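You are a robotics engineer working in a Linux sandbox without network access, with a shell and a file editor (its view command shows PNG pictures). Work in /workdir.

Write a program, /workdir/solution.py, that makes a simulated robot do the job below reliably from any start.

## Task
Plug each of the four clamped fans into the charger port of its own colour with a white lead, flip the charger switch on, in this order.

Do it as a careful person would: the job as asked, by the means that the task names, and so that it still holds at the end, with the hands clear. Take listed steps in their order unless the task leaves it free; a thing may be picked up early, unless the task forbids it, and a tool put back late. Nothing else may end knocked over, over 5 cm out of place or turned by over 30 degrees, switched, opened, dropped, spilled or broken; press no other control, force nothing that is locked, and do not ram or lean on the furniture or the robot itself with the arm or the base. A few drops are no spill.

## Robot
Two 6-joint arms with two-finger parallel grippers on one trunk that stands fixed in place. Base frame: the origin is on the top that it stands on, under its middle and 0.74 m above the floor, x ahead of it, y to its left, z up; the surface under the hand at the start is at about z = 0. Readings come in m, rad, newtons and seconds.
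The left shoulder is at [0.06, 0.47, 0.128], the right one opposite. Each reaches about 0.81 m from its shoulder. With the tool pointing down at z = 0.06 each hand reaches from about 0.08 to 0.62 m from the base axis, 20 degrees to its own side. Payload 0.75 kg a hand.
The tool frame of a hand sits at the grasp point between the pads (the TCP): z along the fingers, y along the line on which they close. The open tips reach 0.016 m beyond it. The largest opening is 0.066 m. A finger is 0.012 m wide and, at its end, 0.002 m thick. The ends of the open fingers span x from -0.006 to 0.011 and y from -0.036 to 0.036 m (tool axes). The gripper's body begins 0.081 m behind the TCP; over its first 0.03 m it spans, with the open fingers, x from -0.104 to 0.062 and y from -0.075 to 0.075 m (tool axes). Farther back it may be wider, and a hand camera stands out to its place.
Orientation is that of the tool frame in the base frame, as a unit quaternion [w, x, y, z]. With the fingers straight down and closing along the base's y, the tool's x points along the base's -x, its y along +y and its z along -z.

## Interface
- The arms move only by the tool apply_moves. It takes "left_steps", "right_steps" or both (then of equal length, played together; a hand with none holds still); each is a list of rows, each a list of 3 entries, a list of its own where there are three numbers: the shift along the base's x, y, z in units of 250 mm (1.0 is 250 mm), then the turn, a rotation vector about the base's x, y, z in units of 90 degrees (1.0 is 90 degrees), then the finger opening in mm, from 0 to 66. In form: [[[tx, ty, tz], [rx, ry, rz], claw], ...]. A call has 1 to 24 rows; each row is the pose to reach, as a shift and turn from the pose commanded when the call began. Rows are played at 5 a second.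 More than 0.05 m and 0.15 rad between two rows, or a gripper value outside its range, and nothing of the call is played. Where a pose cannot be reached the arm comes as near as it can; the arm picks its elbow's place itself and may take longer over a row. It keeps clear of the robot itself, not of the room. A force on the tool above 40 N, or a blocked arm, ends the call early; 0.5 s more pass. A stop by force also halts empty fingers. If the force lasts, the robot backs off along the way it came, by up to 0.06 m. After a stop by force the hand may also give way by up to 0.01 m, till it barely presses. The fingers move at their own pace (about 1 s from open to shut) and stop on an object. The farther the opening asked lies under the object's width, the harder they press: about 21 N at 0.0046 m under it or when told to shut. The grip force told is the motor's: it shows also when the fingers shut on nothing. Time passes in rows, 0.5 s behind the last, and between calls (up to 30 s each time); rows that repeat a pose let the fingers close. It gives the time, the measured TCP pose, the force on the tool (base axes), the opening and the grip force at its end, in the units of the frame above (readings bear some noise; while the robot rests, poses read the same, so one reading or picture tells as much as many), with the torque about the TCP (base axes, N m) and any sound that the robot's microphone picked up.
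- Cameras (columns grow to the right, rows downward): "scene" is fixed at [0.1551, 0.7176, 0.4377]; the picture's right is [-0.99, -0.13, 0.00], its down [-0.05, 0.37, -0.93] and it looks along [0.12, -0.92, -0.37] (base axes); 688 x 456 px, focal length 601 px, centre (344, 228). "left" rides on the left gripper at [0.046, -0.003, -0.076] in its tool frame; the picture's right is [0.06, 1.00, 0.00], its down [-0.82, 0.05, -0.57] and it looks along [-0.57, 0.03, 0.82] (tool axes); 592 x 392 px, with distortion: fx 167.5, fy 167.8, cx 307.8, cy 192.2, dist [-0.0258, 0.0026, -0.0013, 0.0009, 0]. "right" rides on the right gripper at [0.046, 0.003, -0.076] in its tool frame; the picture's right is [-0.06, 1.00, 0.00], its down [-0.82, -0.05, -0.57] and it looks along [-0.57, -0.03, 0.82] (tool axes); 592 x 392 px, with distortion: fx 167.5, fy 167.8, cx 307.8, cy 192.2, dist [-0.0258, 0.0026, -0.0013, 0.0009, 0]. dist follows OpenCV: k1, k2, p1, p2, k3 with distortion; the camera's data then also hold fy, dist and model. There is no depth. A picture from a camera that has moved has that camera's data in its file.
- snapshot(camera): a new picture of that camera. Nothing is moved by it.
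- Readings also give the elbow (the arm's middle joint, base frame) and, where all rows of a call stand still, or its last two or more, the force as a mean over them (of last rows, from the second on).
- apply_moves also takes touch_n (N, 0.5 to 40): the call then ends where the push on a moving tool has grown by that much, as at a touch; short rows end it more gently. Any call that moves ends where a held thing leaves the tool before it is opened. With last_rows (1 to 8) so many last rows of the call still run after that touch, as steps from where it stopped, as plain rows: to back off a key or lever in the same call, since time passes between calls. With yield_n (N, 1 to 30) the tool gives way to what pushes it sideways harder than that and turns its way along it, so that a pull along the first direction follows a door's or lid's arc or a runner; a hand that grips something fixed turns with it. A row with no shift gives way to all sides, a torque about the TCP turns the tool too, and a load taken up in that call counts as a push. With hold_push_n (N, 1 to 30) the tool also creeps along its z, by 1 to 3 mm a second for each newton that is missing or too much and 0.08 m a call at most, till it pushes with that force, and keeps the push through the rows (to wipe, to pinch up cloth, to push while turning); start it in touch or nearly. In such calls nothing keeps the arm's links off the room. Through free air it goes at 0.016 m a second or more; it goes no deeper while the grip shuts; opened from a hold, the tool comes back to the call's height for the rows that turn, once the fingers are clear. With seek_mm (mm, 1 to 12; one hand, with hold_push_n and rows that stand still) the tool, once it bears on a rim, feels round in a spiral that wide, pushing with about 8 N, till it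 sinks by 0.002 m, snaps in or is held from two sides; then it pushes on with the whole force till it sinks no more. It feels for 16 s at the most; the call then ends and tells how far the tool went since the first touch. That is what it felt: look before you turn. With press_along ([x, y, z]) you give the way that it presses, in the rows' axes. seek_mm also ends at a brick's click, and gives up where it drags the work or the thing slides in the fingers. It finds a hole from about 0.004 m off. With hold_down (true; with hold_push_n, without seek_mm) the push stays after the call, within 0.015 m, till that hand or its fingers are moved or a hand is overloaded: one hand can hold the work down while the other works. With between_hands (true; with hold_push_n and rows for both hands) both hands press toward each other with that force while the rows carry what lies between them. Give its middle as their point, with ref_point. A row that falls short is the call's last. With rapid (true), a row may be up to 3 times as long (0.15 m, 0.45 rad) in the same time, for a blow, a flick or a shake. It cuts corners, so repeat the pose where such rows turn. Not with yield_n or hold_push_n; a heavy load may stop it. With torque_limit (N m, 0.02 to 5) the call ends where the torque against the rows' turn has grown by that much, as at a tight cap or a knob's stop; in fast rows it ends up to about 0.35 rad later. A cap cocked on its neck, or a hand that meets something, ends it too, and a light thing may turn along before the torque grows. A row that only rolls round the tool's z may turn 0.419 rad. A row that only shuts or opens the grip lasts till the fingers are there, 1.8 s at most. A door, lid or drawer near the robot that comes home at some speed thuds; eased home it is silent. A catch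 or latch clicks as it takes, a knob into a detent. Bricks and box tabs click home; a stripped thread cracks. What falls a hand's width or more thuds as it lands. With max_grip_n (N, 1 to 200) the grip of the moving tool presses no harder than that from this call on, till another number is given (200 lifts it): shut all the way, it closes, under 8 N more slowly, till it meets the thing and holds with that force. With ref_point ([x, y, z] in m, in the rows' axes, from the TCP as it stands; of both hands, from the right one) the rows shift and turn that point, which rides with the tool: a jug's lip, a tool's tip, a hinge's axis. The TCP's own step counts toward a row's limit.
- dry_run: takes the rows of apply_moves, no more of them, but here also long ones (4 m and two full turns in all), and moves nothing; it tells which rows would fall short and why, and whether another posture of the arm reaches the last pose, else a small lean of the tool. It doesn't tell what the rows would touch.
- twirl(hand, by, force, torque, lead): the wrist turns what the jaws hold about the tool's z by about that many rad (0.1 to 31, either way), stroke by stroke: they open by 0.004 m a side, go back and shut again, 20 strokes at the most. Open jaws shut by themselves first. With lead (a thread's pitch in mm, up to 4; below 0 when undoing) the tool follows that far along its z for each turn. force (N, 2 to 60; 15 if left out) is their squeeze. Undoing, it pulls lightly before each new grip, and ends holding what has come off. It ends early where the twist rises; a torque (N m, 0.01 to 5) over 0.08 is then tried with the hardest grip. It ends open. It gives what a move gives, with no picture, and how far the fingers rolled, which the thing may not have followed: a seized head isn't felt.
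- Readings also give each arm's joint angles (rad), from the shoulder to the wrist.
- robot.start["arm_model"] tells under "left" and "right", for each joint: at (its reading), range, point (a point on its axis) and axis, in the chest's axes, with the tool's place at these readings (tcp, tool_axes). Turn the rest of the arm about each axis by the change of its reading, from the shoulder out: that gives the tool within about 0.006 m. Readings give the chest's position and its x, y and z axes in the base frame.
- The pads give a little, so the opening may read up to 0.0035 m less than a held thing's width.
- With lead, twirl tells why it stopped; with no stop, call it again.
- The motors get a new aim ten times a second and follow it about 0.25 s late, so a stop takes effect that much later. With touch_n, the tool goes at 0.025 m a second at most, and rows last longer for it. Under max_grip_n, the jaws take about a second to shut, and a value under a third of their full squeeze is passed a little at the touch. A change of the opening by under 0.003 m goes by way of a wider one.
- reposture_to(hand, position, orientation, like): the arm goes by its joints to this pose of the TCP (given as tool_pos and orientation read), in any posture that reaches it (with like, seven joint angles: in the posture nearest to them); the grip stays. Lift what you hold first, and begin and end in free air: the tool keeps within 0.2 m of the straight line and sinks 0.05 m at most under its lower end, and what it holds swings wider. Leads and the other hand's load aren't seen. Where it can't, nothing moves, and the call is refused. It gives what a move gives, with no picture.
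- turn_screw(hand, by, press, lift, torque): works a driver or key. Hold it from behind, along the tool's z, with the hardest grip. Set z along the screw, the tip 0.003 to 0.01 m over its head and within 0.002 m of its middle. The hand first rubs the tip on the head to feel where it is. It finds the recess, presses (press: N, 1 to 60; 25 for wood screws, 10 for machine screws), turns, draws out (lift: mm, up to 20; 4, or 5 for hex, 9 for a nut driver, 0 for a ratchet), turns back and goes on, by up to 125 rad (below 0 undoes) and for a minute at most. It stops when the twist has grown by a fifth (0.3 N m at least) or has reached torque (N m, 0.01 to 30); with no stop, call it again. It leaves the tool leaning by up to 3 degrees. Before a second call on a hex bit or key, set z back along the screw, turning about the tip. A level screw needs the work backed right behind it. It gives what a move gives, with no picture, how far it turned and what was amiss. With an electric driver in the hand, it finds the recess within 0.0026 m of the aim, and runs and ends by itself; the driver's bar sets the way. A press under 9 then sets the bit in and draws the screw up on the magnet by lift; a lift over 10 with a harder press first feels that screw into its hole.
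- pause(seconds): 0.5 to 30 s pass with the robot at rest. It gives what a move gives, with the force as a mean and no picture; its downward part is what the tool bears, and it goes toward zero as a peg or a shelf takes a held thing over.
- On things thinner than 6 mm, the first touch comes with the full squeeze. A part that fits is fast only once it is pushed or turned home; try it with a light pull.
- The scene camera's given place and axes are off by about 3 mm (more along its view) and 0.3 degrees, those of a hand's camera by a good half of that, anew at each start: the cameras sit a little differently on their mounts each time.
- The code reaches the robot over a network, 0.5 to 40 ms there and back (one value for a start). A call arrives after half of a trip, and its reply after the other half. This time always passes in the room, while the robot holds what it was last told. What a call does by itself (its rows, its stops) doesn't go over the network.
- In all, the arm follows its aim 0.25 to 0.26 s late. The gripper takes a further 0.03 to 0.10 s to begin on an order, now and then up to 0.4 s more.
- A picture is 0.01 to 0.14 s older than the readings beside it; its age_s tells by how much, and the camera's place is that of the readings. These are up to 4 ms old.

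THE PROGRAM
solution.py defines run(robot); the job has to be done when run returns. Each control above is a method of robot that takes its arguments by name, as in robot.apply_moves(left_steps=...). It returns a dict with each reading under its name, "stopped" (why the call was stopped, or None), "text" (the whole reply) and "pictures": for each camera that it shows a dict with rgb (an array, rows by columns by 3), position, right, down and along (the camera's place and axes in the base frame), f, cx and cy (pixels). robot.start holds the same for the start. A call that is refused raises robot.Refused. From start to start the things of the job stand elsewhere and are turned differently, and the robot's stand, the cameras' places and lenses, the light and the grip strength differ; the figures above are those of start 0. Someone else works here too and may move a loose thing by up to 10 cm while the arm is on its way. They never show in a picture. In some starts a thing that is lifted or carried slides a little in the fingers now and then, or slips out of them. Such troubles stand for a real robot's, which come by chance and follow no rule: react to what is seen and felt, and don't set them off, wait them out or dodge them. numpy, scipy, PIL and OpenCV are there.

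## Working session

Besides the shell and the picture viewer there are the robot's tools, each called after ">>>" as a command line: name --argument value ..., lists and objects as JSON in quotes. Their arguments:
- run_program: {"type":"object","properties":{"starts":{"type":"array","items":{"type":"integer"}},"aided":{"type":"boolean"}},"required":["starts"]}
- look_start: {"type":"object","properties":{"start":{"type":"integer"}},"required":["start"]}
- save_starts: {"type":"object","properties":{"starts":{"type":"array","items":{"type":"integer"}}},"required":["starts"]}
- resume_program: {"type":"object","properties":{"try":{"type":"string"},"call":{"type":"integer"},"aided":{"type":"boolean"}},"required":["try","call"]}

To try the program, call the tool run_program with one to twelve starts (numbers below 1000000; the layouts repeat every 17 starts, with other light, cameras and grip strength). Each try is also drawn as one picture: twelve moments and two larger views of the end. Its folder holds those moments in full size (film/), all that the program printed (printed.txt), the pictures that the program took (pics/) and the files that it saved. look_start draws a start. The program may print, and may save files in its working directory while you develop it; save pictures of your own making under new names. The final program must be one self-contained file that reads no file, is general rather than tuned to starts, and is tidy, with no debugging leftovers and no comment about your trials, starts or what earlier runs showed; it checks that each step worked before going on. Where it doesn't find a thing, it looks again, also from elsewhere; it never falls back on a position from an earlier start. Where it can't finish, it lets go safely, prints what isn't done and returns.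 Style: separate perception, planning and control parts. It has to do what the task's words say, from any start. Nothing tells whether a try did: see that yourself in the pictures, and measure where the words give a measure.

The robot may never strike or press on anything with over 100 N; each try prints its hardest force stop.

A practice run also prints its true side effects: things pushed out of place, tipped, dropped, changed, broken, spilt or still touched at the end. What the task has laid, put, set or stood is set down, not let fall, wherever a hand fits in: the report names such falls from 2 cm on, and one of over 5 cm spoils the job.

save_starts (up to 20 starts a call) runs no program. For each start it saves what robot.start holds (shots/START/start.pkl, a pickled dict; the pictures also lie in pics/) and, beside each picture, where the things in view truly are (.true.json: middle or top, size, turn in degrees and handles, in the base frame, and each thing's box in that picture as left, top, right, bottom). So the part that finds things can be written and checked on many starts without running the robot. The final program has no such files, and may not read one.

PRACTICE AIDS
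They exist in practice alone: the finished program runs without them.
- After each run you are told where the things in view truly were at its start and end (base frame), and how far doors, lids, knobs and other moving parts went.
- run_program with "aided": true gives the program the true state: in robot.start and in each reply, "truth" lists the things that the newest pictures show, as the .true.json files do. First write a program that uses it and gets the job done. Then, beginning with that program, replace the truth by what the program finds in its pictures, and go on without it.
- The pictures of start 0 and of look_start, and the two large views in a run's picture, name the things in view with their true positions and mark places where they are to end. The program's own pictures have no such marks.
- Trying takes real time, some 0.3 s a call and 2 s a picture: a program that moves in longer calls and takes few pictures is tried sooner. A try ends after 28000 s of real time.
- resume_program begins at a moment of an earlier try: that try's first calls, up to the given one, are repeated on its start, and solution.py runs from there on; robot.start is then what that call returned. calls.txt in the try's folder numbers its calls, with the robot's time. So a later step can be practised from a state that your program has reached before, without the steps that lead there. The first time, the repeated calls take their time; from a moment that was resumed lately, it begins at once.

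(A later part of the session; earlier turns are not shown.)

View /workdir/runs/013_start4/film.png

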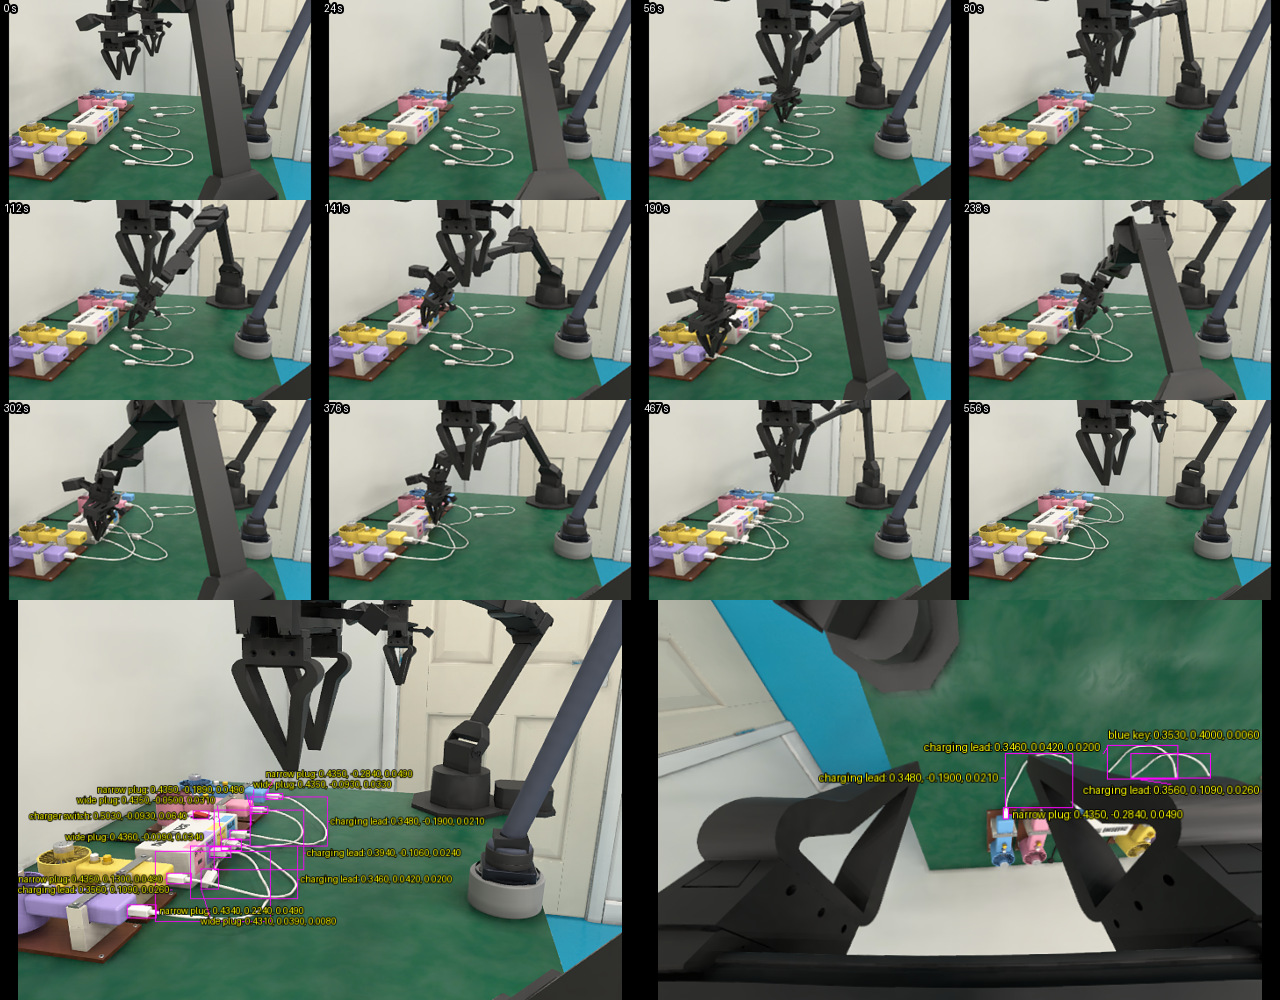

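```bash
cd /workdir; ls; wc -l src/*.py; cat src/00_head.py src/10_shapes.py src/20_picture.py
```

```text
bak
dev
exp
pics
runs
shots
solution.py
src
start0
view
  152 src/00_head.py
  172 src/10_shapes.py
  200 src/20_picture.py
  168 src/30_map.py
  104 src/35_rig.py
  207 src/40_table.py
   83 src/60_eyes.py
  251 src/65_plan.py
  196 src/70_arm.py
  299 src/80_job.py
 1832 total
"""Plug each clamped fan into the charger port of its colour, then switch the charger on.

The hand cameras are fitted to the known shapes of the charger and the fans. That tells where
these stand and calibrates both arms, which then put in one plug after another under sight.
"""
from collections import namedtuple
from dataclasses import dataclass
from itertools import permutations, product

import cv2
import numpy as np
from scipy import ndimage

MM = 0.001
SIDES = ("left", "right")


class Trouble(Exception):
    """A step did not work; the message says what was seen or felt."""


# ======================================================================================
# Geometry
# ======================================================================================

def pose(turn=None, at=(0.0, 0.0, 0.0)):
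    out = np.eye(4)
    if turn is not None:
        out[:3, :3] = turn
    out[:3, 3] = at
    return out


def rotation(vector):
    return cv2.Rodrigues(np.asarray(vector, float))[0]


def rotation_vector(turn):
    return cv2.Rodrigues(np.ascontiguousarray(turn))[0].ravel()


def nearest_rotation(matrix):
    left, _, right = np.linalg.svd(matrix)
    return left @ right


def from_quaternion(quaternion):
    w, axis = quaternion[0], np.asarray(quaternion[1:], float)
    size = np.linalg.norm(axis)
    return rotation(axis / max(size, 1e-12) * 2 * np.arctan2(size, w))


def shift(x=0.0, y=0.0, z=0.0):
    return pose(at=(x, y, z))


def twist(vector):
    """The pose made of a shift (first three numbers) and a rotation vector (last three)."""
    return pose(rotation(vector[3:]), vector[:3])


def untwist(placed):
    return np.r_[placed[:3, 3], rotation_vector(placed[:3, :3])]


def on_table(x, y, heading, z=0.0):
    return pose(rotation((0, 0, heading)), (x, y, z))


def inverse(placed):
    return pose(placed[:3, :3].T, -placed[:3, :3].T @ placed[:3, 3])


def carry(placed, points):
    return np.asarray(points, float) @ placed[:3, :3].T + placed[:3, 3]


def gap(target, start):
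    """Shift and rotation vector, in base axes, that take one pose to another."""
    return np.r_[target[:3, 3] - start[:3, 3], rotation_vector(target[:3, :3] @ start[:3, :3].T)]


def heading_of(placed):
    return np.arctan2(placed[1, 0], placed[0, 0])


def wrap(angle):
    return (angle + np.pi) % (2 * np.pi) - np.pi


def unit(vectors):
    return vectors / (np.linalg.norm(vectors, axis=-1, keepdims=True) + 1e-12)


def hand_pose(at, heading=0.0, lean=0.0):
    """The tool pointing down, leaned so that the fingers point towards the heading."""
    down = np.diag([-1.0, 1.0, -1.0])
    return pose(rotation((0, 0, heading)) @ rotation((0, -lean, 0)) @ down, at)


class Kinematics:
    """One arm's joints, from the model that the robot gives."""

    def __init__(self, model, chest):
        self.used = [k for k, axis in enumerate(model["axis"]) if np.linalg.norm(axis) > 0.5]
        self.zero = np.array(model["at"])[self.used]
        self.limits = np.array(model["range"])[self.used]
        self.points = carry(chest, np.array(model["point"])[self.used])
        self.axes = unit(np.array(model["axis"])[self.used]) @ chest[:3, :3].T
        self.tool = chest @ pose(nearest_rotation(np.array(model["tool_axes"]).T), model["tcp"])

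    def _links(self, joints):
        links = [np.eye(4)]
        for axis, point, angle in zip(self.axes, self.points, joints - self.zero):
            turn = rotation(axis * angle)
            links.append(links[-1] @ pose(turn, point - turn @ point))
        return np.array(links)

    def forward(self, joints):
        return self._links(joints)[-1] @ self.tool

    def jacobian(self, joints):
        links = self._links(joints)
        tool = links[-1] @ self.tool
        axes = np.einsum("kij,kj->ki", links[:-1, :3, :3], self.axes)
        return np.vstack([np.cross(axes, tool[:3, 3] - self._pivots(links)).T, axes.T]), tool

    def _pivots(self, links):
        return np.einsum("kij,kj->ki", links[:-1, :3, :3], self.points) + links[:-1, :3, 3]

    def pivots(self, joints):
        return self._pivots(self._links(joints))

    def solve(self, target, near):
        """Joint angles for a tool pose, found from a nearby posture, and whether they reach it."""
        joints = np.array(near, float)
        for _ in range(40):
            jacobian, tool = self.jacobian(joints)
            miss = gap(target, tool)
            if np.abs(miss).max() < 1e-6:
                return joints, True
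            step = np.linalg.solve(jacobian.T @ jacobian + 1e-5 * np.eye(6), jacobian.T @ miss)
            joints = np.clip(joints + step * min(1.0, 0.4 / np.abs(step).max()), *self.limits.T)
        return joints, False


def read_joints(reply, side, kinematics):
    """An arm's joint angles; the tool's position sharpens their coarse readings."""
    rough = np.array(reply[f"{side}_joint angles"])[kinematics.used]
    jacobian, tool = kinematics.jacobian(rough)
    slopes, miss = jacobian[:3], np.array(reply[f"{side}_tool_pos"]) - tool[:3, 3]
    return rough + slopes.T @ np.linalg.solve(slopes @ slopes.T + 0.01 * np.eye(3), miss)


# ======================================================================================
# Perception: what the things look like
# ======================================================================================

GREEN, WHITE, PINK, PURPLE, YELLOW, BLUE, BROWN, RED, HOLE, BLACK = (1 << k for k in range(10))
COLOURS = {"pink": PINK, "purple": PURPLE, "yellow": YELLOW, "blue": BLUE}
COLOURED = PINK | PURPLE | YELLOW | BLUE

# A straight edge: its ends, a way that leads out of the thing, the radius of its rounding,
# and the colours that may be seen on its inner and outer side.
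Edge = namedtuple("Edge", "start end outward radius inside outside")


class Block:
    """A box with rounded edges; what shows of it is its outline."""

    def __init__(self, low, high, radius, inside, outside):
        self.low, self.high = (np.array(low) + radius) * MM, (np.array(high) - radius) * MM
        self.look = radius * MM, inside, outside

    def edges(self, eye):
        for along, first, second in product(range(3), (-1, 1), (-1, 1)):
            i, j = (along + 1) % 3, (along + 2) % 3
            outward = np.zeros(3)
            outward[[i, j]] = first, second
            start = np.where(outward > 0, self.high, self.low)
            facing = outward * (eye - start) > 0
            if facing[i] != facing[j]:
                end = start.copy()
                start[along], end[along] = self.low[along] + 0.7 * MM, self.high[along] - 0.7 * MM
                yield Edge(start, end, outward, *self.look)

    def covers(self, eye, points):
        """Whether the lines of sight through these points meet the block."""
        margin = self.look[0] + 0.3 * MM
        crossings = (np.array([self.low - margin, self.high + margin])[:, None] - eye) / (points - eye + 1e-12)
        return crossings.min(0).max(1) < crossings.max(0).min(1)


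class Outline:
    """The common outline of some blocks."""

    PIECES = 16

    def __init__(self, *blocks):
        self.blocks = blocks

    def edges(self, eye):
        for block in self.blocks:
            for edge in block.edges(eye):
                ends = np.linspace(edge.start, edge.end, self.PIECES + 1)
                middles = (ends[1:] + ends[:-1]) / 2 + unit(edge.outward) * edge.radius
                free = ~np.any([other.covers(eye, middles) for other in self.blocks if other is not block], axis=0)
                for (run,) in ndimage.find_objects(ndimage.label(free)[0]):
                    yield edge._replace(start=ends[run.start], end=ends[run.stop])


class Patch:
    """A rectangle on a face, given by its middle and two half sides (first x second: outward)."""

    def __init__(self, middle, first, second, inside, outside, corner):
        self.middle, self.first, self.second = (np.array(v) * MM for v in (middle, first, second))
        self.look = 0.0, inside, outside
        self.corner = corner * MM

    def edges(self, eye):
        if unit(eye - self.middle) @ unit(np.cross(self.first, self.second)) < 0.15:
            return
        for sign, (out, along) in product((-1, 1), permutations((self.first, self.second))):
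            along = along - unit(along) * self.corner
            middle = self.middle + sign * out
            yield Edge(middle - along, middle + along, sign * out, *self.look)


class Line:
    """An edge that shows from wherever it is looked at."""

    def __init__(self, start, end, outward, inside, outside, radius=0.0):
        self.edge = Edge(np.array(start) * MM, np.array(end) * MM, np.array(outward, float),
                         radius * MM, inside, outside)

    def edges(self, eye):
        yield self.edge


# Sizes in mm. The charger and a fan have their origin on the table under the middle of the face
# with the sockets, x into that face, z up. A plug has it in the middle of its body, x to its tip.
CHARGER_HALF_WIDTH, CHARGER_DEPTH, CHARGER_HEIGHT = 95.15, 90.4, 59.6
PORT_PLACES, PORT_HEIGHT, PORT_HALF = (63.0, 21.0, -21.0, -63.0), 32.4, (6.55, 2.8)
FAN_SOCKET_HEIGHT, FAN_SOCKET_HALF = 48.9, (4.8, 1.7)
FAN_HALF_WIDTH, FAN_HANDLE_TOP, PLATE_HALF_WIDTH = 21.25, 61.4, 41.8
PLUG_HALF_LENGTH, PLUG_ROUNDING = 13.0, 1.15
SLEEVE_LENGTH, SLEEVE_RADIUS, CABLE_LENGTH = 7.0, 3.0, 330.0
ROCKER_HEIGHT, ROCKER_HALF, BEZEL_HEIGHT, BEZEL_HALF = 64.8, (12.2, 7.7), 60.6, (15.2, 10.35)

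PlugKind = namedtuple("PlugKind", "name half_width half_height blade blade_half")
WIDE = PlugKind("wide", 8.5, 4.85, 9.0, (6.0, 2.25))
NARROW = PlugKind("narrow", 6.5, 4.35, 7.0, (4.2, 1.3))
KINDS = (NARROW, WIDE)


def charger_shape(port_colours):
    shape = [Block((0, -CHARGER_HALF_WIDTH, 0), (CHARGER_DEPTH, CHARGER_HALF_WIDTH, CHARGER_HEIGHT),
                   3.0, WHITE, GREEN | BROWN)]
    for y, name in zip(PORT_PLACES, port_colours):
        colour = COLOURS[name]
        shape += [
            Patch((0, y, 36.0), (0, 0, 19.6), (0, 18.0, 0), colour, WHITE, 3.0),
            Patch((0, y, PORT_HEIGHT), (0, 0, PORT_HALF[1]), (0, PORT_HALF[0], 0), HOLE, colour, 1.0),
            Patch((9.8, y, CHARGER_HEIGHT), (8.15, 0, 0), (0, 17.9, 0), colour, WHITE, 2.0)]
    return shape


def fan_shape(name):
    colour = COLOURS[name]
    return [
        Patch((0, 0, FAN_SOCKET_HEIGHT), (0, 0, FAN_SOCKET_HALF[1]), (0, FAN_SOCKET_HALF[0], 0),
              HOLE, colour, 0.7),
        Block((0, -FAN_HALF_WIDTH, 36.9), (45, FAN_HALF_WIDTH, FAN_HANDLE_TOP), 5.4,
              colour, GREEN | BROWN | WHITE),
        Block((12.3, -PLATE_HALF_WIDTH, 0), (199, PLATE_HALF_WIDTH, 5.8), 0.0, BROWN, GREEN),
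        Line((40.2, -28, 5.8), (40.2, 28, 5.8), (0, 0, -1), WHITE, BROWN)]


def switch_shape():
    """The switch's bezel and the far end of its rocker, about a point on the table under them."""
    x, y = ROCKER_HALF[0], ROCKER_HALF[1] - 1.5
    return (Block((*-np.array(BEZEL_HALF), CHARGER_HEIGHT), (*BEZEL_HALF, BEZEL_HEIGHT), 0.0, BLACK | HOLE, WHITE),
            Line((x, -y, ROCKER_HEIGHT), (x, y, ROCKER_HEIGHT), (1, 0, 1), RED, BLACK | HOLE | WHITE))


def plug_blocks(kind, behind):
    """A plug's body, its sleeve and its blade."""
    half = np.array([PLUG_HALF_LENGTH, kind.half_width, kind.half_height])
    blade, sleeve = np.array([0, *kind.blade_half]), np.array([0, SLEEVE_RADIUS, SLEEVE_RADIUS])
    return (Block(-half, half, PLUG_ROUNDING, WHITE, behind),
            Block(-sleeve - (half[0] + SLEEVE_LENGTH, 0, 0), sleeve, 0.9 * SLEEVE_RADIUS, WHITE, behind),
            Block(-blade, blade + (half[0] + kind.blade, 0, 0), 0.4, WHITE | COLOURED | BLACK, behind))


def lying_shape(kind):
    return [Outline(*plug_blocks(kind, GREEN))]


def bladeless_shape(kind):
    """A plug seen from behind, in the fingers or in a socket, where its blade hardly shows."""
    behind = GREEN | BLACK | BROWN | COLOURED
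    x, y, z = PLUG_HALF_LENGTH - PLUG_ROUNDING, kind.half_width - 2, kind.half_height - PLUG_ROUNDING
    return [Outline(*plug_blocks(kind, behind)[:2]),
            Line((x, -y, z), (x, y, z), (1, 0, 1), WHITE, behind | WHITE, PLUG_ROUNDING)]


def plug_tip(kind):
    return np.array([(PLUG_HALF_LENGTH + kind.blade) * MM, 0.0, 0.0])


FINGER_TIP_REAR, FINGER_TIP_FRONT = (7.3, 0.0, 16.9), (-1.5, 0.0, 16.8)


def finger_shape(opening):
    """The fingers' outline near their tips, in the tool frame."""
    shape = []
    for side in (-1, 1):
        for start, end, outward in ((FINGER_TIP_REAR, FINGER_TIP_FRONT, (0, -1, 0.3)),
                                    (FINGER_TIP_FRONT, (-20.07, 5.12, -34.31), (-1, -1, 0)),
                                    ((8.35, 2.29, 16.13), (16.48, 20.19, -24.83), (1, 0, 0.3))):
            mirror, apart = np.array([1, side, 1]), np.array([0, side * opening / MM / 2, 0])
            shape.append(Line(start * mirror + apart, end * mirror + apart, outward * mirror,
                              BLACK, GREEN | WHITE | COLOURED))
    return shape


# ======================================================================================
# Perception: pictures
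# ======================================================================================

def white_balance(rgb):
    """Channel gains that make the bright, pale parts of a picture grey."""
    pixels = rgb.reshape(-1, 3).astype(np.float32)
    most, least = pixels.max(1), pixels.min(1)
    pale = pixels[(most - least < 0.27 * most) & (most > 110) & (most < 250)]
    if len(pale) < 200:
        return np.ones(3, np.float32)
    return 1 / np.median(pale / pale.mean(1, keepdims=True), axis=0)


def name_colours(image):
    """For each pixel, the set of colours (as bits) that it may have."""
    hue, sat, val = cv2.split(cv2.cvtColor(cv2.GaussianBlur(image, (0, 0), 0.6) / 255,
                                           cv2.COLOR_RGB2HSV))
    tests = {
        GREEN: (hue > 110) & (hue < 178) & (sat > 0.14) & (val > 0.1),
        WHITE: (sat < 0.16) & (val > 0.3),
        PINK: (hue > 310) & (hue < 356) & (sat > 0.16) & (sat < 0.6) & (val > 0.28),
        PURPLE: (hue > 235) & (hue < 290) & (sat > 0.16) & (val > 0.25),
        YELLOW: (hue > 42) & (hue < 72) & (sat > 0.3) & (val > 0.28),
        BLUE: (hue > 188) & (hue < 222) & (sat > 0.28) & (val > 0.25),
        BROWN: ((hue < 38) | (hue > 352)) & (sat > 0.22) & (val < 0.6) & (val > 0.08),
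        RED: ((hue < 14) | (hue > 348)) & (sat > 0.58) & (val > 0.35),
        HOLE: val < 0.6 * cv2.dilate(val, np.ones((9, 9))),
        BLACK: (val < 0.3) & (sat < 0.45)}
    names = np.zeros(hue.shape, np.int16)
    for colour, passed in tests.items():
        names[passed] |= colour
    return names


def paleness(image):
    """For each pixel, from 0 to 1, how far it stands out white from the table round it."""
    least = image.min(2)
    ground = cv2.morphologyEx(cv2.GaussianBlur(least, (0, 0), 1.0), cv2.MORPH_OPEN, np.ones((51, 51)))
    contrast = (least - cv2.blur(ground, (15, 15))) / (least + 30)
    return np.clip(2.2 * contrast - 0.35, 0, 1) * np.clip(4.0 * least / (image.max(2) + 1) - 1.6, 0, 1)


# Model points (in the thing's own frame) matched to edges in a picture: where each edge was
# found, its normal in the picture, and how many points were looked for.
Matches = namedtuple("Matches", "points pixels normals tried")


class Picture:
    """One picture, with the camera's pose as read and as it is believed to be."""

    def __init__(self, data, gains):
        self.image = data["rgb"].astype(np.float32) * gains.astype(np.float32)
        self.colours, self.pale = name_colours(self.image), paleness(self.image)
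        self.read_pose = pose(nearest_rotation(np.c_[data["right"], data["down"], data["along"]]),
                              data["position"])
        self.pose = self.read_pose
        self.focal = np.array([data["f"], data.get("fy", data["f"])], float)
        self.centre = np.array([data["cx"], data["cy"]], float)
        self.distortion = np.array(data.get("dist", np.zeros(5)), float)
        self.size = np.array(self.colours.shape[::-1])

    def depth(self, points):
        return (points - self.pose[:3, 3]) @ self.pose[:3, 2]

    def project(self, points):
        local = (points - self.pose[:3, 3]) @ self.pose[:3, :3]
        flat = np.clip(local[..., :2] / np.maximum(local[..., 2:], 1e-4), -3, 3)
        x, y = flat[..., 0], flat[..., 1]
        k1, k2, p1, p2, k3 = self.distortion
        r2 = x * x + y * y
        scale = 1 + r2 * (k1 + r2 * (k2 + r2 * k3))
        return np.stack([x * scale + 2 * p1 * x * y + p2 * (r2 + 2 * x * x),
                         y * scale + p1 * (r2 + 2 * y * y) + 2 * p2 * x * y], -1) * self.focal + self.centre

    def inside(self, points, border=4):
        pixels = self.project(points)
        return (self.depth(points) > 0.02) & (pixels > border).all(-1) & (pixels < self.size - 1 - border).all(-1)

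    def pixel_size(self, point):
        """How many metres a pixel spans at a point."""
        return self.depth(point) / self.focal[0]

    def on_plane(self, pixels, height):
        """Where the rays through these pixels meet a level plane."""
        matrix = np.array([[self.focal[0], 0, self.centre[0]], [0, self.focal[1], self.centre[1]], [0, 0, 1]])
        flat = cv2.undistortPoints(np.array(pixels, float).reshape(-1, 1, 2), matrix, self.distortion)[:, 0]
        rays = np.c_[flat, np.ones(len(flat))] @ self.pose[:3, :3].T
        return self.pose[:3, 3] + rays * ((height - self.pose[2, 3]) / np.minimum(rays[:, 2:], -1e-6))

    def sample(self, layer, points, smooth=cv2.INTER_NEAREST):
        """A layer's values where a 2-D array of points shows; 0 outside the picture."""
        pixels = np.where(self.depth(points)[..., None] > 0.02, self.project(points), -9).astype(np.float32)
        return cv2.remap(layer, pixels[..., 0], pixels[..., 1], smooth)

    def slopes(self, points, normals):
        """How fast each point's image crosses its edge as the point moves (pixels per metre)."""
        here = self.project(points)
        return np.stack([((self.project(points + step) - here) * normals).sum(1) / 1e-5
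                         for step in 1e-5 * np.eye(3)], 1)

    def match(self, shape, placed, reach, spacing=2.5):
        """Look for a shape's edges within `reach` pixels of where it is expected."""
        eye = carry(inverse(placed), self.pose[:3, 3])
        edges = [edge for part in shape for edge in part.edges(eye)]
        if not edges:
            return Matches(np.zeros((0, 3)), np.zeros((0, 2)), np.zeros((0, 2)), 0)
        start, end, outward, radius, inside, outside = map(np.array, zip(*edges))
        lengths = np.linalg.norm(self.project(carry(placed, start)) - self.project(carry(placed, end)), axis=1)
        counts = np.clip(lengths / spacing, 1, 30).astype(int)
        which = np.repeat(np.arange(len(edges)), counts)
        part = np.concatenate([(np.arange(count) + 0.5) / count for count in counts])
        along = (end - start)[which]
        points = start[which] + along * part[:, None]
        across = unit(np.cross(along, points - eye))
        across *= np.sign((across * outward[which]).sum(1))[:, None]
        points = points + across * radius[which, None]

        pixels = self.project(carry(placed, points))
        tangent = unit(self.project(carry(placed, points + 0.01 * along)) - pixels)
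        normals = np.c_[tangent[:, 1], -tangent[:, 0]]
        outwards = self.project(carry(placed, points + 1e-4 * across)) - pixels
        normals *= np.sign((outwards * normals).sum(1))[:, None]
        offsets, found = self._find_steps(pixels, normals, inside[which], outside[which], reach)
        shown = self.inside(carry(placed, points))
        found &= shown
        return Matches(points[found], (pixels + normals * offsets[:, None])[found], normals[found], shown.sum())

    def _find_steps(self, pixels, normals, inside, outside, reach):
        """Along each normal, the sharpest nearby step from the inner to the outer colour."""
        offsets = np.arange(-reach - 3, reach + 3.01, 0.5)
        lines = (pixels[:, None] + normals[:, None] * offsets[None, :, None]).astype(np.float32)
        values = cv2.remap(self.image, lines[..., 0], lines[..., 1], cv2.INTER_CUBIC)
        names = cv2.remap(self.colours, lines[..., 0], lines[..., 1], cv2.INTER_NEAREST)
        steep = np.zeros(names.shape)
        steep[:, 2:-2] = np.linalg.norm(values[:, 4:] - values[:, :-4], axis=2)

        def moved(rows, by):
            return rows[..., 6 + by:len(offsets) - 6 + by]

        before, here, after = moved(steep, -1), moved(steep, 0), moved(steep, 1)
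        fits = (moved(names, -2) | moved(names, -3) | moved(names, -4)) & inside[:, None] > 0
        fits &= (moved(names, 3) | moved(names, 4) | moved(names, 5)) & outside[:, None] > 0
        fits &= (here >= before) & (here > after) & (here > 12)
        score = fits * here * np.exp(-(moved(offsets, 0) / reach) ** 2)
        best = np.arange(len(score)), score.argmax(1)
        bend = np.minimum(before[best] - 2 * here[best] + after[best], -1e-6)
        fine = np.clip(0.25 * (before[best] - after[best]) / bend, -0.25, 0.25)
        return moved(offsets, 0)[best[1]] + fine, score[best] > 0

    def misses(self, matches, placed):
        """For each match, how far (pixels) the found edge lies beyond the model's."""
        return ((matches.pixels - self.project(carry(placed, matches.points))) * matches.normals).sum(1)


def edge_weights(misses, reach):
    """Weights (1 / pixels squared) that let stray matches count for little."""
    scale = max(0.4, reach / 5)
    return 1 / (1 + (misses / scale) ** 2) / (1.5 * scale) ** 2


def narrowing(reach):
    """Search ranges, in pixels, from a given one down to the finest."""
    ranges = []
    while reach > 2.6:
        ranges.append(round(reach * 2) / 2)
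        reach *= 0.6
    return ranges + [2.0, 2.0]


# A fitted pose, the share of the looked-for edge points that agree with it, and their number.
Fit = namedtuple("Fit", "pose share count")


def fit_pose(pictures, shape, expected, spread, reach, start=None):
    """Fit a shape to some pictures; `spread` is the doubt in its pose, in its own axes."""
    stiffness = np.diag(1 / np.asarray(spread, float) ** 2)
    change = np.zeros(6) if start is None else untwist(inverse(expected) @ start)
    for now in narrowing(reach):
        matched = [picture.match(shape, expected @ twist(change), now, spacing=1.5) for picture in pictures]
        for _ in range(3):
            placed, information, pull = expected @ twist(change), stiffness.copy(), -stiffness @ change
            for picture, matches in zip(pictures, matched):
                misses = picture.misses(matches, placed)
                slopes = picture.slopes(carry(placed, matches.points), matches.normals) @ expected[:3, :3]
                rows = np.c_[slopes, np.cross(matches.points @ rotation(change[3:]).T, slopes)]
                weighted = rows.T * edge_weights(misses, now)
                information += weighted @ rows
                pull += weighted @ misses
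            change = change + np.linalg.solve(information, pull)
    placed = expected @ twist(change)
    good = sum(np.exp(-(picture.misses(matches, placed) / 0.9) ** 2).sum()
               for picture, matches in zip(pictures, matched))
    return Fit(placed, good / max(sum(matches.tried for matches in matched), 1), good)


def best_fit(fits):
    return max(fits, key=lambda fit: fit.share)
```

```bash
cd /workdir; cat src/70_arm.py src/80_job.py
```

```text
# ======================================================================================
# Control: one arm
# ======================================================================================

class Play:
    """Each joint rests off its command by a sag, less half its play in the way it last moved."""

    HALF = np.array([2.2, 17.0, 9.0, 3.5, 4.5, 3.0]) * 1e-3

    def __init__(self):
        self.values = np.c_[[0, 0, 0.02, 0, -0.01, 0], self.HALF]
        self.covariance = np.array([np.diag([0.01, 0.2 * half]) ** 2 for half in self.HALF])

    def offsets(self, ways):
        return self.values[:, 0] - ways * self.values[:, 1]

    def learn(self, ways, offsets, travel):
        for joint, way in enumerate(ways):
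            drift = np.array([0.1 * travel + 0.001, 0.12 * self.HALF[joint] * min(travel / 0.2, 1.0)])
            covariance = self.covariance[joint] + np.diag(drift ** 2)
            if way:
                row = np.array([1.0, -way])
                gain = covariance @ row / (row @ covariance @ row + 6e-4 ** 2)
                self.values[joint] += gain * (offsets[joint] - row @ self.values[joint])
                covariance -= np.outer(gain, row @ covariance)
            self.covariance[joint] = covariance
        self.values[:, 1] = np.clip(self.values[:, 1], 0.6 * self.HALF, 1.5 * self.HALF)


class Arm:
    """Moves one hand to true poses, making up for the arm's errors and the play in its joints."""

    STEP, TURN, ROWS = 0.045, 0.14, 24

    def __init__(self, robot, side, calibration):
        self.robot, self.side, self.calibration = robot, side, calibration
        self.kinematics = calibration.kinematics[side]
        self.play = Play()
        self.opening = 66.0
        self.read(robot.start)
        self.aim = self.joints.copy()

    def read(self, reply):
        self.joints = read_joints(reply, self.side, self.kinematics)
        self.force = np.array(reply[f"{self.side}_contact_force"])
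        self.width = reply[f"{self.side}_width"]

    @property
    def hand(self):
        return self.calibration.hand(self.side, self.joints)

    def path(self, targets, step):
        """Joint angles along straight lines through the targets."""
        here, path = self.hand, [self.joints]
        for target in targets:
            way = gap(target, here)
            count = int(max(np.linalg.norm(way[:3]) / step, np.linalg.norm(way[3:]) / (0.9 * self.TURN))) + 1
            for part in np.arange(1, count + 1) / count:
                between = pose(rotation(part * way[3:]) @ here[:3, :3], here[:3, 3] + part * way[:3])
                joints, reached = self.calibration.joints(self.side, between, path[-1])
                if not reached:
                    raise Trouble(f"the {self.side} arm can't reach {between[:3, 3].round(2)}")
                path.append(joints)
            here = target
        return path[1:]

    def move(self, *targets, step=0.035, **options):
        return self.follow(self.path(targets, step), **options)

    def travel(self, target, **options):
        """A move through free air; by the joints where the straight line is out of reach."""
        try:
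            path = self.path([target], 0.04)
        except Trouble:
            joints, reached = self.calibration.joints(self.side, target, self.joints)
            if not reached:
                raise
            path = np.linspace(self.joints, joints, 12)[1:]
        reply = self.follow(path, **options)
        if reply["stopped"]:
            raise Trouble(f"the {self.side} arm was stopped: {reply['stopped']}")

    def rise(self):
        """Lift the fingertips over the plugs, the cables and the charger."""
        low = carry(self.hand, FINGER_END)[2]
        if low < HOVER - 0.01:
            self.move(shift(z=HOVER + 0.005 - low) @ self.hand, step=0.015)
        elif low < 0.09:
            self.move(shift(-0.015, 0, 0.02) @ self.hand, step=0.015)

    def follow(self, path, opening=None, learn=True, **options):
        """Go through these joint angles. Give the reply of the last call."""
        self.opening = self.opening if opening is None else opening
        start, here, aim, ways, aims = self.joints, self.joints, self.aim, np.zeros(6), []
        for joints in path:
            moving = np.abs(joints - here) > 3e-4
            ways = np.where(moving, np.sign(joints - here), ways)
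            if not aims:
                aims.append(np.where(moving, here - self.play.offsets(ways), aim))
            here = np.where(moving, joints, here)
            aim = np.where(moving, joints - self.play.offsets(ways), aim)
            aims.append(aim)
        reply = self.command(aims + [aim], **options)
        if learn and not reply["stopped"]:
            self.play.learn(ways, self.joints - self.aim, np.abs(self.joints - start).max())
        return reply

    def command(self, aims, **options):
        """Send these joint aims as they are, in as many calls as that takes."""
        rows = [self.aim]
        for aim in aims:
            way = gap(self.kinematics.forward(aim), self.kinematics.forward(rows[-1]))
            count = int(max(np.linalg.norm(way[:3]) / self.STEP, np.linalg.norm(way[3:]) / self.TURN)) + 1
            rows += list(np.linspace(rows[-1], aim, count + 1)[1:])
        for first in range(1, len(rows), self.ROWS):
            begin, batch = self.kinematics.forward(self.aim), rows[first:first + self.ROWS]
            ways = [gap(self.kinematics.forward(aim), begin) for aim in batch]
            steps = [[(way[:3] / 0.25).tolist(), (way[3:] / (np.pi / 2)).tolist(), float(self.opening)]
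                     for way in ways]
            reply = self.robot.apply_moves(**{f"{self.side}_steps": steps}, **options)
            self.read(reply)
            self.aim = batch[-1]
            if reply["stopped"] or np.abs(self.joints - self.aim).max() > 0.12:
                self.aim, self.play = self.joints.copy(), Play()
                break
        return reply

    def nudge(self, target, point=(0.0, 0.0, 0.0)):
        """A short move that puts a point of the hand right; the wrist stays if it is nearly so."""
        joints, reached = self.calibration.joints(self.side, target, self.joints)
        if not reached:
            raise Trouble(f"the {self.side} arm can't reach {target[:3, 3].round(2)}")
        wanted = carry(self.kinematics.forward(joints), point)
        joints[3:] = np.where(np.abs(joints - self.joints)[3:] < 0.008, self.joints[3:], joints[3:])
        jacobian, tool = self.kinematics.jacobian(joints)
        slopes = jacobian[:3, :3] + np.cross(jacobian[3:, :3].T, tool[:3, :3] @ point).T
        joints[:3] += np.linalg.solve(slopes.T @ slopes + 1e-5 * np.eye(3), slopes.T @ (wanted - carry(tool, point)))
        count = int(np.linalg.norm(wanted - carry(self.kinematics.forward(self.joints), point)) / 0.008) + 1
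        return self.follow(np.linspace(self.joints, joints, count + 1)[1:])

    def miss(self, target, point=(0.0, 0.0, 0.0)):
        return carry(target, point) - carry(self.hand, point)

    def settle(self, target, point, sideways, upward):
        """Nudge till a point of the hand is within so many mm of its place. Give whether it is."""
        for _ in range(4):
            self.nudge(target, point)
            miss = self.miss(target, point) / MM
            if abs(miss @ target[:3, 1]) < sideways and abs(miss[2]) < upward and np.linalg.norm(miss) < upward + 2:
                return True
        return False

    def set_fingers(self, opening, **options):
        self.opening = opening
        return self.command([self.aim], **options)

    def let_go(self):
        """Stop pushing, open the fingers a little and lift them off."""
        if self.opening == 0:
            self.command([self.joints - self.play.offsets(np.zeros(6))] * 2)
            self.set_fingers(max(self.width / MM, 12.0) + 9.0)
        self.move(shift(z=0.03) @ self.hand, step=0.008)


@dataclass
class Hold:
    """A plug in a hand: its pose there, and the place on the table that it was taken from."""

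    arm: Arm
    kind: PlugKind
    pose: np.ndarray
    origin: np.ndarray

    @property
    def plug(self):
        return self.arm.hand @ self.pose

    @property
    def tip(self):
        """The plug's tip in the tool frame."""
        return carry(self.pose, plug_tip(self.kind))

    def hand_for(self, plug):
        return plug @ inverse(self.pose)

    def firm(self):
        """Whether the fingers stand as far apart as the plug, less their give, is wide."""
        return self.arm.opening == 0 and abs(self.arm.width / MM + 0.9 - 2 * self.kind.half_width) < 1.3


def between_fingers(held):
    """A plug's pose in the hand once the shutting fingers have centred and squared it."""
    along, across = unit(held[:3, 0] * (1, 0, 1)), np.array([0.0, np.sign(held[1, 1]), 0.0])
    return pose(np.c_[along, across, np.cross(along, across)], held[:3, 3] * (1, 0, 1))


# ======================================================================================
# Control: the job
# ======================================================================================

def note(*words):
    pass


class Job:
    ROUNDS = 30
    # Where the plug's tip is aimed in one attempt after another: mm beside and over the middle.
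    AIMS = ((0, 0), (0, 0), (0, 2), (0, -2), (1.8, 0), (-1.8, 0), (0, 3.5), (0, -3.5))

    def __init__(self, robot):
        start = robot.start
        chest = pose(nearest_rotation(np.array(start["chest axes"]).T), start["chest position"])
        self.calibration = Calibration({side: Kinematics(start["arm_model"][side], chest) for side in SIDES})
        self.eyes = Eyes(robot, self.calibration)
        self.arms = {side: Arm(robot, side, self.calibration) for side in SIDES}
        self.leads = [Lead({}, {}, set()) for _ in COLOURS]
        self.planner = Planner(self.calibration, self.leads)
        self.resting = set()
        self.switched_on = False

    # ---- moving about

    def rest(self, side):
        if side not in self.resting:
            self.arms[side].rise()
            self.arms[side].travel(self.planner.rest[side], opening=66.0)
            self.resting.add(side)

    def go(self, side, hand, opening=66.0):
        """Bring one hand to a pose in free air, with the other one out of the way."""
        self.rest(SIDES[1 - SIDES.index(side)])
        self.resting.discard(side)
        self.arms[side].rise()
        self.arms[side].travel(hand, opening=opening)
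        return self.arms[side]

    # ---- looking

    def find_rig(self):
        """Find the charger and the fans, and calibrate each arm on them."""
        calibration = self.calibration
        for side in SIDES[::-1]:
            for hand in self.planner.first_views(side):
                pictures = [self.eyes.search(self.go(side, hand))]
                if pictures[0].agreed:
                    break
            else:
                raise Trouble(f"the {side} camera doesn't find the charger")
            pictures += [self.eyes.search(self.go(*view)) for view in self.planner.rig_views((0.2, 0.0), (side,))]
            self.eyes.measure_mount(side, pictures)
        for view in self.planner.rig_views((0.28, 0.14, 0.38), SIDES):
            if len(calibration.confirmed) < len(calibration.THINGS):
                self.eyes.search(self.go(*view))
        missing = [name for name in calibration.THINGS if name not in calibration.confirmed]
        if missing:
            raise Trouble(f"these were not found: {', '.join(missing)}")
        calibration.anchor()

    def take_views(self, views):
        active = [side for side in SIDES if side not in self.resting]
        views = sorted(views, key=lambda view: (view[0] not in active, view[0]))
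        return [self.eyes.look(self.go(*view)) for view in views]

    def survey(self):
        """Look at the table and bring what is known of the leads up to date."""
        places = [lead.places.get(kind) for lead in self.leads for kind in lead.loose()]
        nearby = None if any(place is None for place in places) else places
        pictures = []
        for around, aside in ((nearby, 0.0), (None, 0.09), (None, -0.09)):
            pictures += self.take_views(self.planner.table_views(around, aside))
            table = self.eyes.read_table(pictures, self.leads)
            note("survey", [(lead.colour, [k.name for k in lead.seated], {k.name[0]: (p.at[:2].round(3).tolist(), round(np.degrees(heading_of(p.pose))), round(float(p.quality), 2)) for k, p in lead.plugs.items()}) for lead in self.leads])
            if all(len(lead.plugs) == len(lead.loose()) for lead in self.leads):
                break
        return table

    def check_seats(self):
        """Look at all of the sockets; a plug that isn't home counts as loose again."""
        pictures = self.take_views(self.planner.rig_views((0.2, 0.0), SIDES))
        for lead in self.leads:
            for kind in tuple(lead.seated):
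                if not self.eyes.shows_seated(pictures, lead.colour, kind) and not self.look_at_seat(lead.colour, kind):
                    print(f"The {kind.name} plug is not in the {lead.colour} socket.")
                    lead.seated.remove(kind)

    def look_at_seat(self, colour, kind):
        """Whether a close look, from one side or another, shows the plug home in its socket."""
        return any(self.eyes.shows_seated([self.eyes.look(self.go(*view))], colour, kind)
                   for view in self.planner.close_views(self.calibration.seat(colour, kind)))

    # ---- handling a plug

    def find_again(self, arm, plug, slack):
        """A new picture of a lying plug, and the plug as it shows there."""
        picture = self.eyes.look(arm)
        fit = fit_lying_plug(picture, plug.kind, plug.pose, slack)
        note(" fit", round(fit.share, 2), (untwist(inverse(plug.pose) @ fit.pose) * 1000).round(1))
        if fit.share < 0.45:
            raise Trouble(f"the {plug.kind.name} plug is no longer where it was seen")
        return picture, Plug(plug.kind, fit.pose, fit.share)

    def pick_up(self, plug, grip, goals, table):
        """Take a plug from the table, with a grip that can bring it to the goals."""
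        kind = plug.kind
        arm = self.go(grip.side, shift(z=HOVER) @ level(plug.pose, kind) @ hold_of(kind, grip))
        picture, plug = self.find_again(arm, plug, 5 * MM)
        grips = self.planner.grips(plug, [*table.pictures, picture], goals, (grip.side,))
        if not grips:
            raise Trouble(f"the {kind.name} plug can't be taken where it lies now")
        grip = grips[0][1]
        note(" grip", round(grips[0][0], 2), grip)
        hand = level(plug.pose, kind) @ hold_of(kind, grip)
        arm.move(shift(z=0.8 * HOVER) @ hand, shift(z=18 * MM) @ hand, step=0.012,
                 opening=2 * (kind.half_width + grip.room))
        _, plug = self.find_again(arm, plug, 3 * MM)
        hand = level(plug.pose, kind) @ hold_of(kind, grip)
        arm.settle(shift(z=10.5 * MM) @ hand, FINGER_END, 1.5, 3.0)
        arm.nudge(shift(z=4.5 * MM) @ hand, FINGER_END)
        if not arm.settle(hand, FINGER_END, 1.6, 1.3):
            note(" unsettled", (arm.miss(hand, FINGER_END) * 1000).round(1), arm.force)
        note(" down", (arm.miss(hand, FINGER_END) * 1000).round(1), arm.force)
        arm.set_fingers(0.0)
        note(" shut", arm.width, arm.force)
        hold = Hold(arm, kind, between_fingers(inverse(arm.hand) @ plug.pose), level(plug.pose, kind))
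        if not hold.firm():
            raise Trouble(f"the fingers shut to {arm.width / MM:.1f} mm, which is not the {kind.name} plug")
        hold.pose = self.eyes.held_plug(arm, kind, hold.pose)
        return hold

    def carry_to(self, hold, goal):
        stops = self.planner.way(hold.plug, goal, hold.kind)
        reply = hold.arm.move(*map(hold.hand_for, stops), step=0.018)
        note(" carried", hold.arm.width, hold.arm.force, reply["stopped"])
        if reply["stopped"] or not hold.firm():
            raise Trouble(f"carrying the {hold.kind.name} plug ended early: {reply['stopped'] or 'it left the fingers'}")

    def lay_down(self, hold, place):
        self.carry_to(hold, shift(z=0.014) @ place)
        hold.arm.nudge(hold.hand_for(shift(z=6 * MM) @ place), FINGER_END)
        hold.arm.settle(hold.hand_for(shift(z=1 * MM) @ place), FINGER_END, 3.0, 1.5)
        hold.arm.let_go()

    def plug_in(self, hold, colour):
        """Bring the held plug to its socket and push it till it snaps home."""
        arm, kind = hold.arm, hold.kind

        def tip_at(depth, off):
            """The plug's pose with its tip so deep in the socket and so far off its middle (mm)."""
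            return self.calibration.socket(colour, kind) @ shift(*np.array([depth, *off]) * MM - plug_tip(kind))

        self.carry_to(hold, tip_at(-30, (0, 0)))
        for off in self.AIMS:
            arm.move(hold.hand_for(tip_at(-18, off)), step=0.006)
            hold.pose = self.eyes.held_plug(arm, kind, hold.pose)
            for depth in (-11, -6):
                arm.nudge(hold.hand_for(tip_at(depth, off)), hold.tip)
            hold.pose = self.eyes.held_plug(arm, kind, hold.pose)
            arm.nudge(hold.hand_for(tip_at(-3.5, off)), hold.tip)
            arm.settle(hold.hand_for(tip_at(-1.5, off)), hold.tip, 0.9, 0.9)
            note(" aim", off, (carry(inverse(self.calibration.socket(colour, kind)) @ arm.hand, hold.tip) / MM).round(1))
            if self.push(hold, self.calibration.socket(colour, kind)):
                arm.let_go()
                return
            if not hold.firm():
                raise Trouble(f"the {kind.name} plug left the fingers at its socket")
        raise Trouble(f"the {kind.name} plug doesn't go into the {colour} socket")

    def push(self, hold, socket):
        """Push the held plug on, step by step, till it snaps home; else draw it back."""
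        arm, way = hold.arm, socket[:3, 0]

        def depth():
            return carry(inverse(socket) @ arm.hand, hold.tip)[0] / MM

        hand, first_depth, first_force = arm.hand, depth(), arm.force @ way
        for travel in np.arange(4.0, 32.0, 3.0):
            reply = arm.move(shift(*travel * MM * way) @ hand, step=0.0016, learn=False)
            force, lag = first_force - arm.force @ way, travel - (depth() - first_depth)
            note("  push", travel, round(depth(), 1), round(force, 1), "snap" in reply["text"])
            if "snap" in reply["text"]:
                return True
            if reply["stopped"] or lag > 7.0 and force > (26 if depth() > 3.2 else 14):
                break
        arm.move(shift(*-(depth() + 26) * MM * way) @ arm.hand, step=0.004)
        return False

    def do(self, step, table):
        """Take a plug to its socket or its place; on trouble it is put back on the table."""
        lead, kind = step.lead, step.kind
        goals = (self.planner.way_in(step.colour, kind) if step.place is None
                 else (shift(z=HOVER) @ step.place, step.place))
        hold = self.pick_up(lead.plugs[kind], step.grip, goals, table)
        try:
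            if step.place is None:
                self.plug_in(hold, step.colour)
            else:
                self.lay_down(hold, step.place)
        except Trouble:
            lead.places[kind] = (hold.origin if hold.firm() else hold.plug)[:3, 3]
            if hold.firm():
                self.lay_down(hold, hold.origin)
            raise
        lead.places[kind] = (self.calibration.seat(step.colour, kind) if step.place is None else step.place)[:3, 3]
        if step.place is None:
            if not (self.eyes.shows_seated([self.eyes.look(hold.arm)], step.colour, kind)
                    or self.look_at_seat(step.colour, kind)):
                raise Trouble(f"the {kind.name} plug has not stayed in the {step.colour} socket")
            lead.colour = step.colour
            lead.seated.add(kind)

    def connect_fans(self):
        for _ in range(self.ROUNDS):
            if not any(lead.loose() for lead in self.leads):
                self.check_seats()
            if not any(lead.loose() for lead in self.leads):
                return
            table = self.survey()
            step = self.planner.next_step(table)
            if step is None:
                raise Trouble("no plug lies where it can be taken")
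            note("STEP", step.colour, step.kind.name, step.grip, None if step.place is None else step.place[:3, 3].round(3))
            try:
                self.do(step, table)
            except Trouble as trouble:
                print(f"Trying again: {trouble}")
                step.lead.failures += 1
                self.arms[step.grip.side].let_go()
        raise Trouble("too many attempts have failed")

    # ---- the switch

    def see_switch(self, near):
        """The rocker's place and whether it is on, from the first view near a place that shows it."""
        for view in self.planner.close_views(near):
            seen = read_switch(self.eyes.look(self.go(*view)), self.calibration.thing("charger"))
            if seen:
                return seen
        return None

    def press_switch(self, rocker):
        """Press the rocker's far end with the shut fingertips till it clicks."""
        corner = np.array(FINGER_TIP_REAR) * MM
        side, hand = self.planner.pressing(rocker @ shift(0.6 * ROCKER_HALF[0] * MM, 0, ROCKER_HEIGHT * MM), corner)
        arm = self.go(side, shift(z=0.03) @ hand, opening=0.0)
        self.eyes.look(arm)
        arm.nudge(shift(z=0.013) @ hand, corner)
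        arm.settle(shift(z=0.007) @ hand, corner, 1.5, 1.5)
        start, first_force = arm.hand, arm.force[2]
        for travel in np.arange(3.0, 22.0, 2.0):
            reply = arm.move(shift(z=-travel * MM) @ start, step=0.0016, learn=False)
            note("  press", travel, (arm.miss(hand, corner) * -1000).round(1), arm.force, "click" in reply["text"])
            if "click" in reply["text"] or reply["stopped"] or arm.force[2] - first_force > 18:
                break
        arm.move(shift(z=0.035) @ arm.hand, step=0.008)

    def switch_on(self):
        charger = self.calibration.thing("charger")
        halves = (charger @ shift(0.05, y, CHARGER_HEIGHT * MM) for y in (-0.045, 0.045))
        seen = next(filter(None, map(self.see_switch, halves)), None)
        for _ in range(3):
            if seen is None:
                raise Trouble("the charger's switch doesn't show")
            self.press_switch(seen[0])
            seen = self.see_switch(seen[0] @ shift(z=ROCKER_HEIGHT * MM))
            if seen and seen[1]:
                self.switched_on = True
                return
        raise Trouble("the switch doesn't stay on")

    # ---- the end

    def clear_hands(self):
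        for side in SIDES:
            if self.arms[side].opening == 0:
                self.arms[side].let_go()
            self.rest(side)

    def left_undone(self):
        connected = {lead.colour for lead in self.leads if not lead.loose()}
        undone = [f"the {colour} fan is not connected" for colour in COLOURS if colour not in connected]
        return undone + ([] if self.switched_on else ["the charger is not switched on"])


def run(robot):
    job = Job(robot)
    for stage in ((job.find_rig, job.connect_fans, job.switch_on), (job.clear_hands,)):
        try:
            for step in stage:
                step()
        except (Trouble, robot.Refused) as trouble:
            print(f"Stopped: {trouble}")
    undone = job.left_undone()
    print(f"Not done: {'; '.join(undone)}." if undone else "All four fans are connected and the charger is on.")
```

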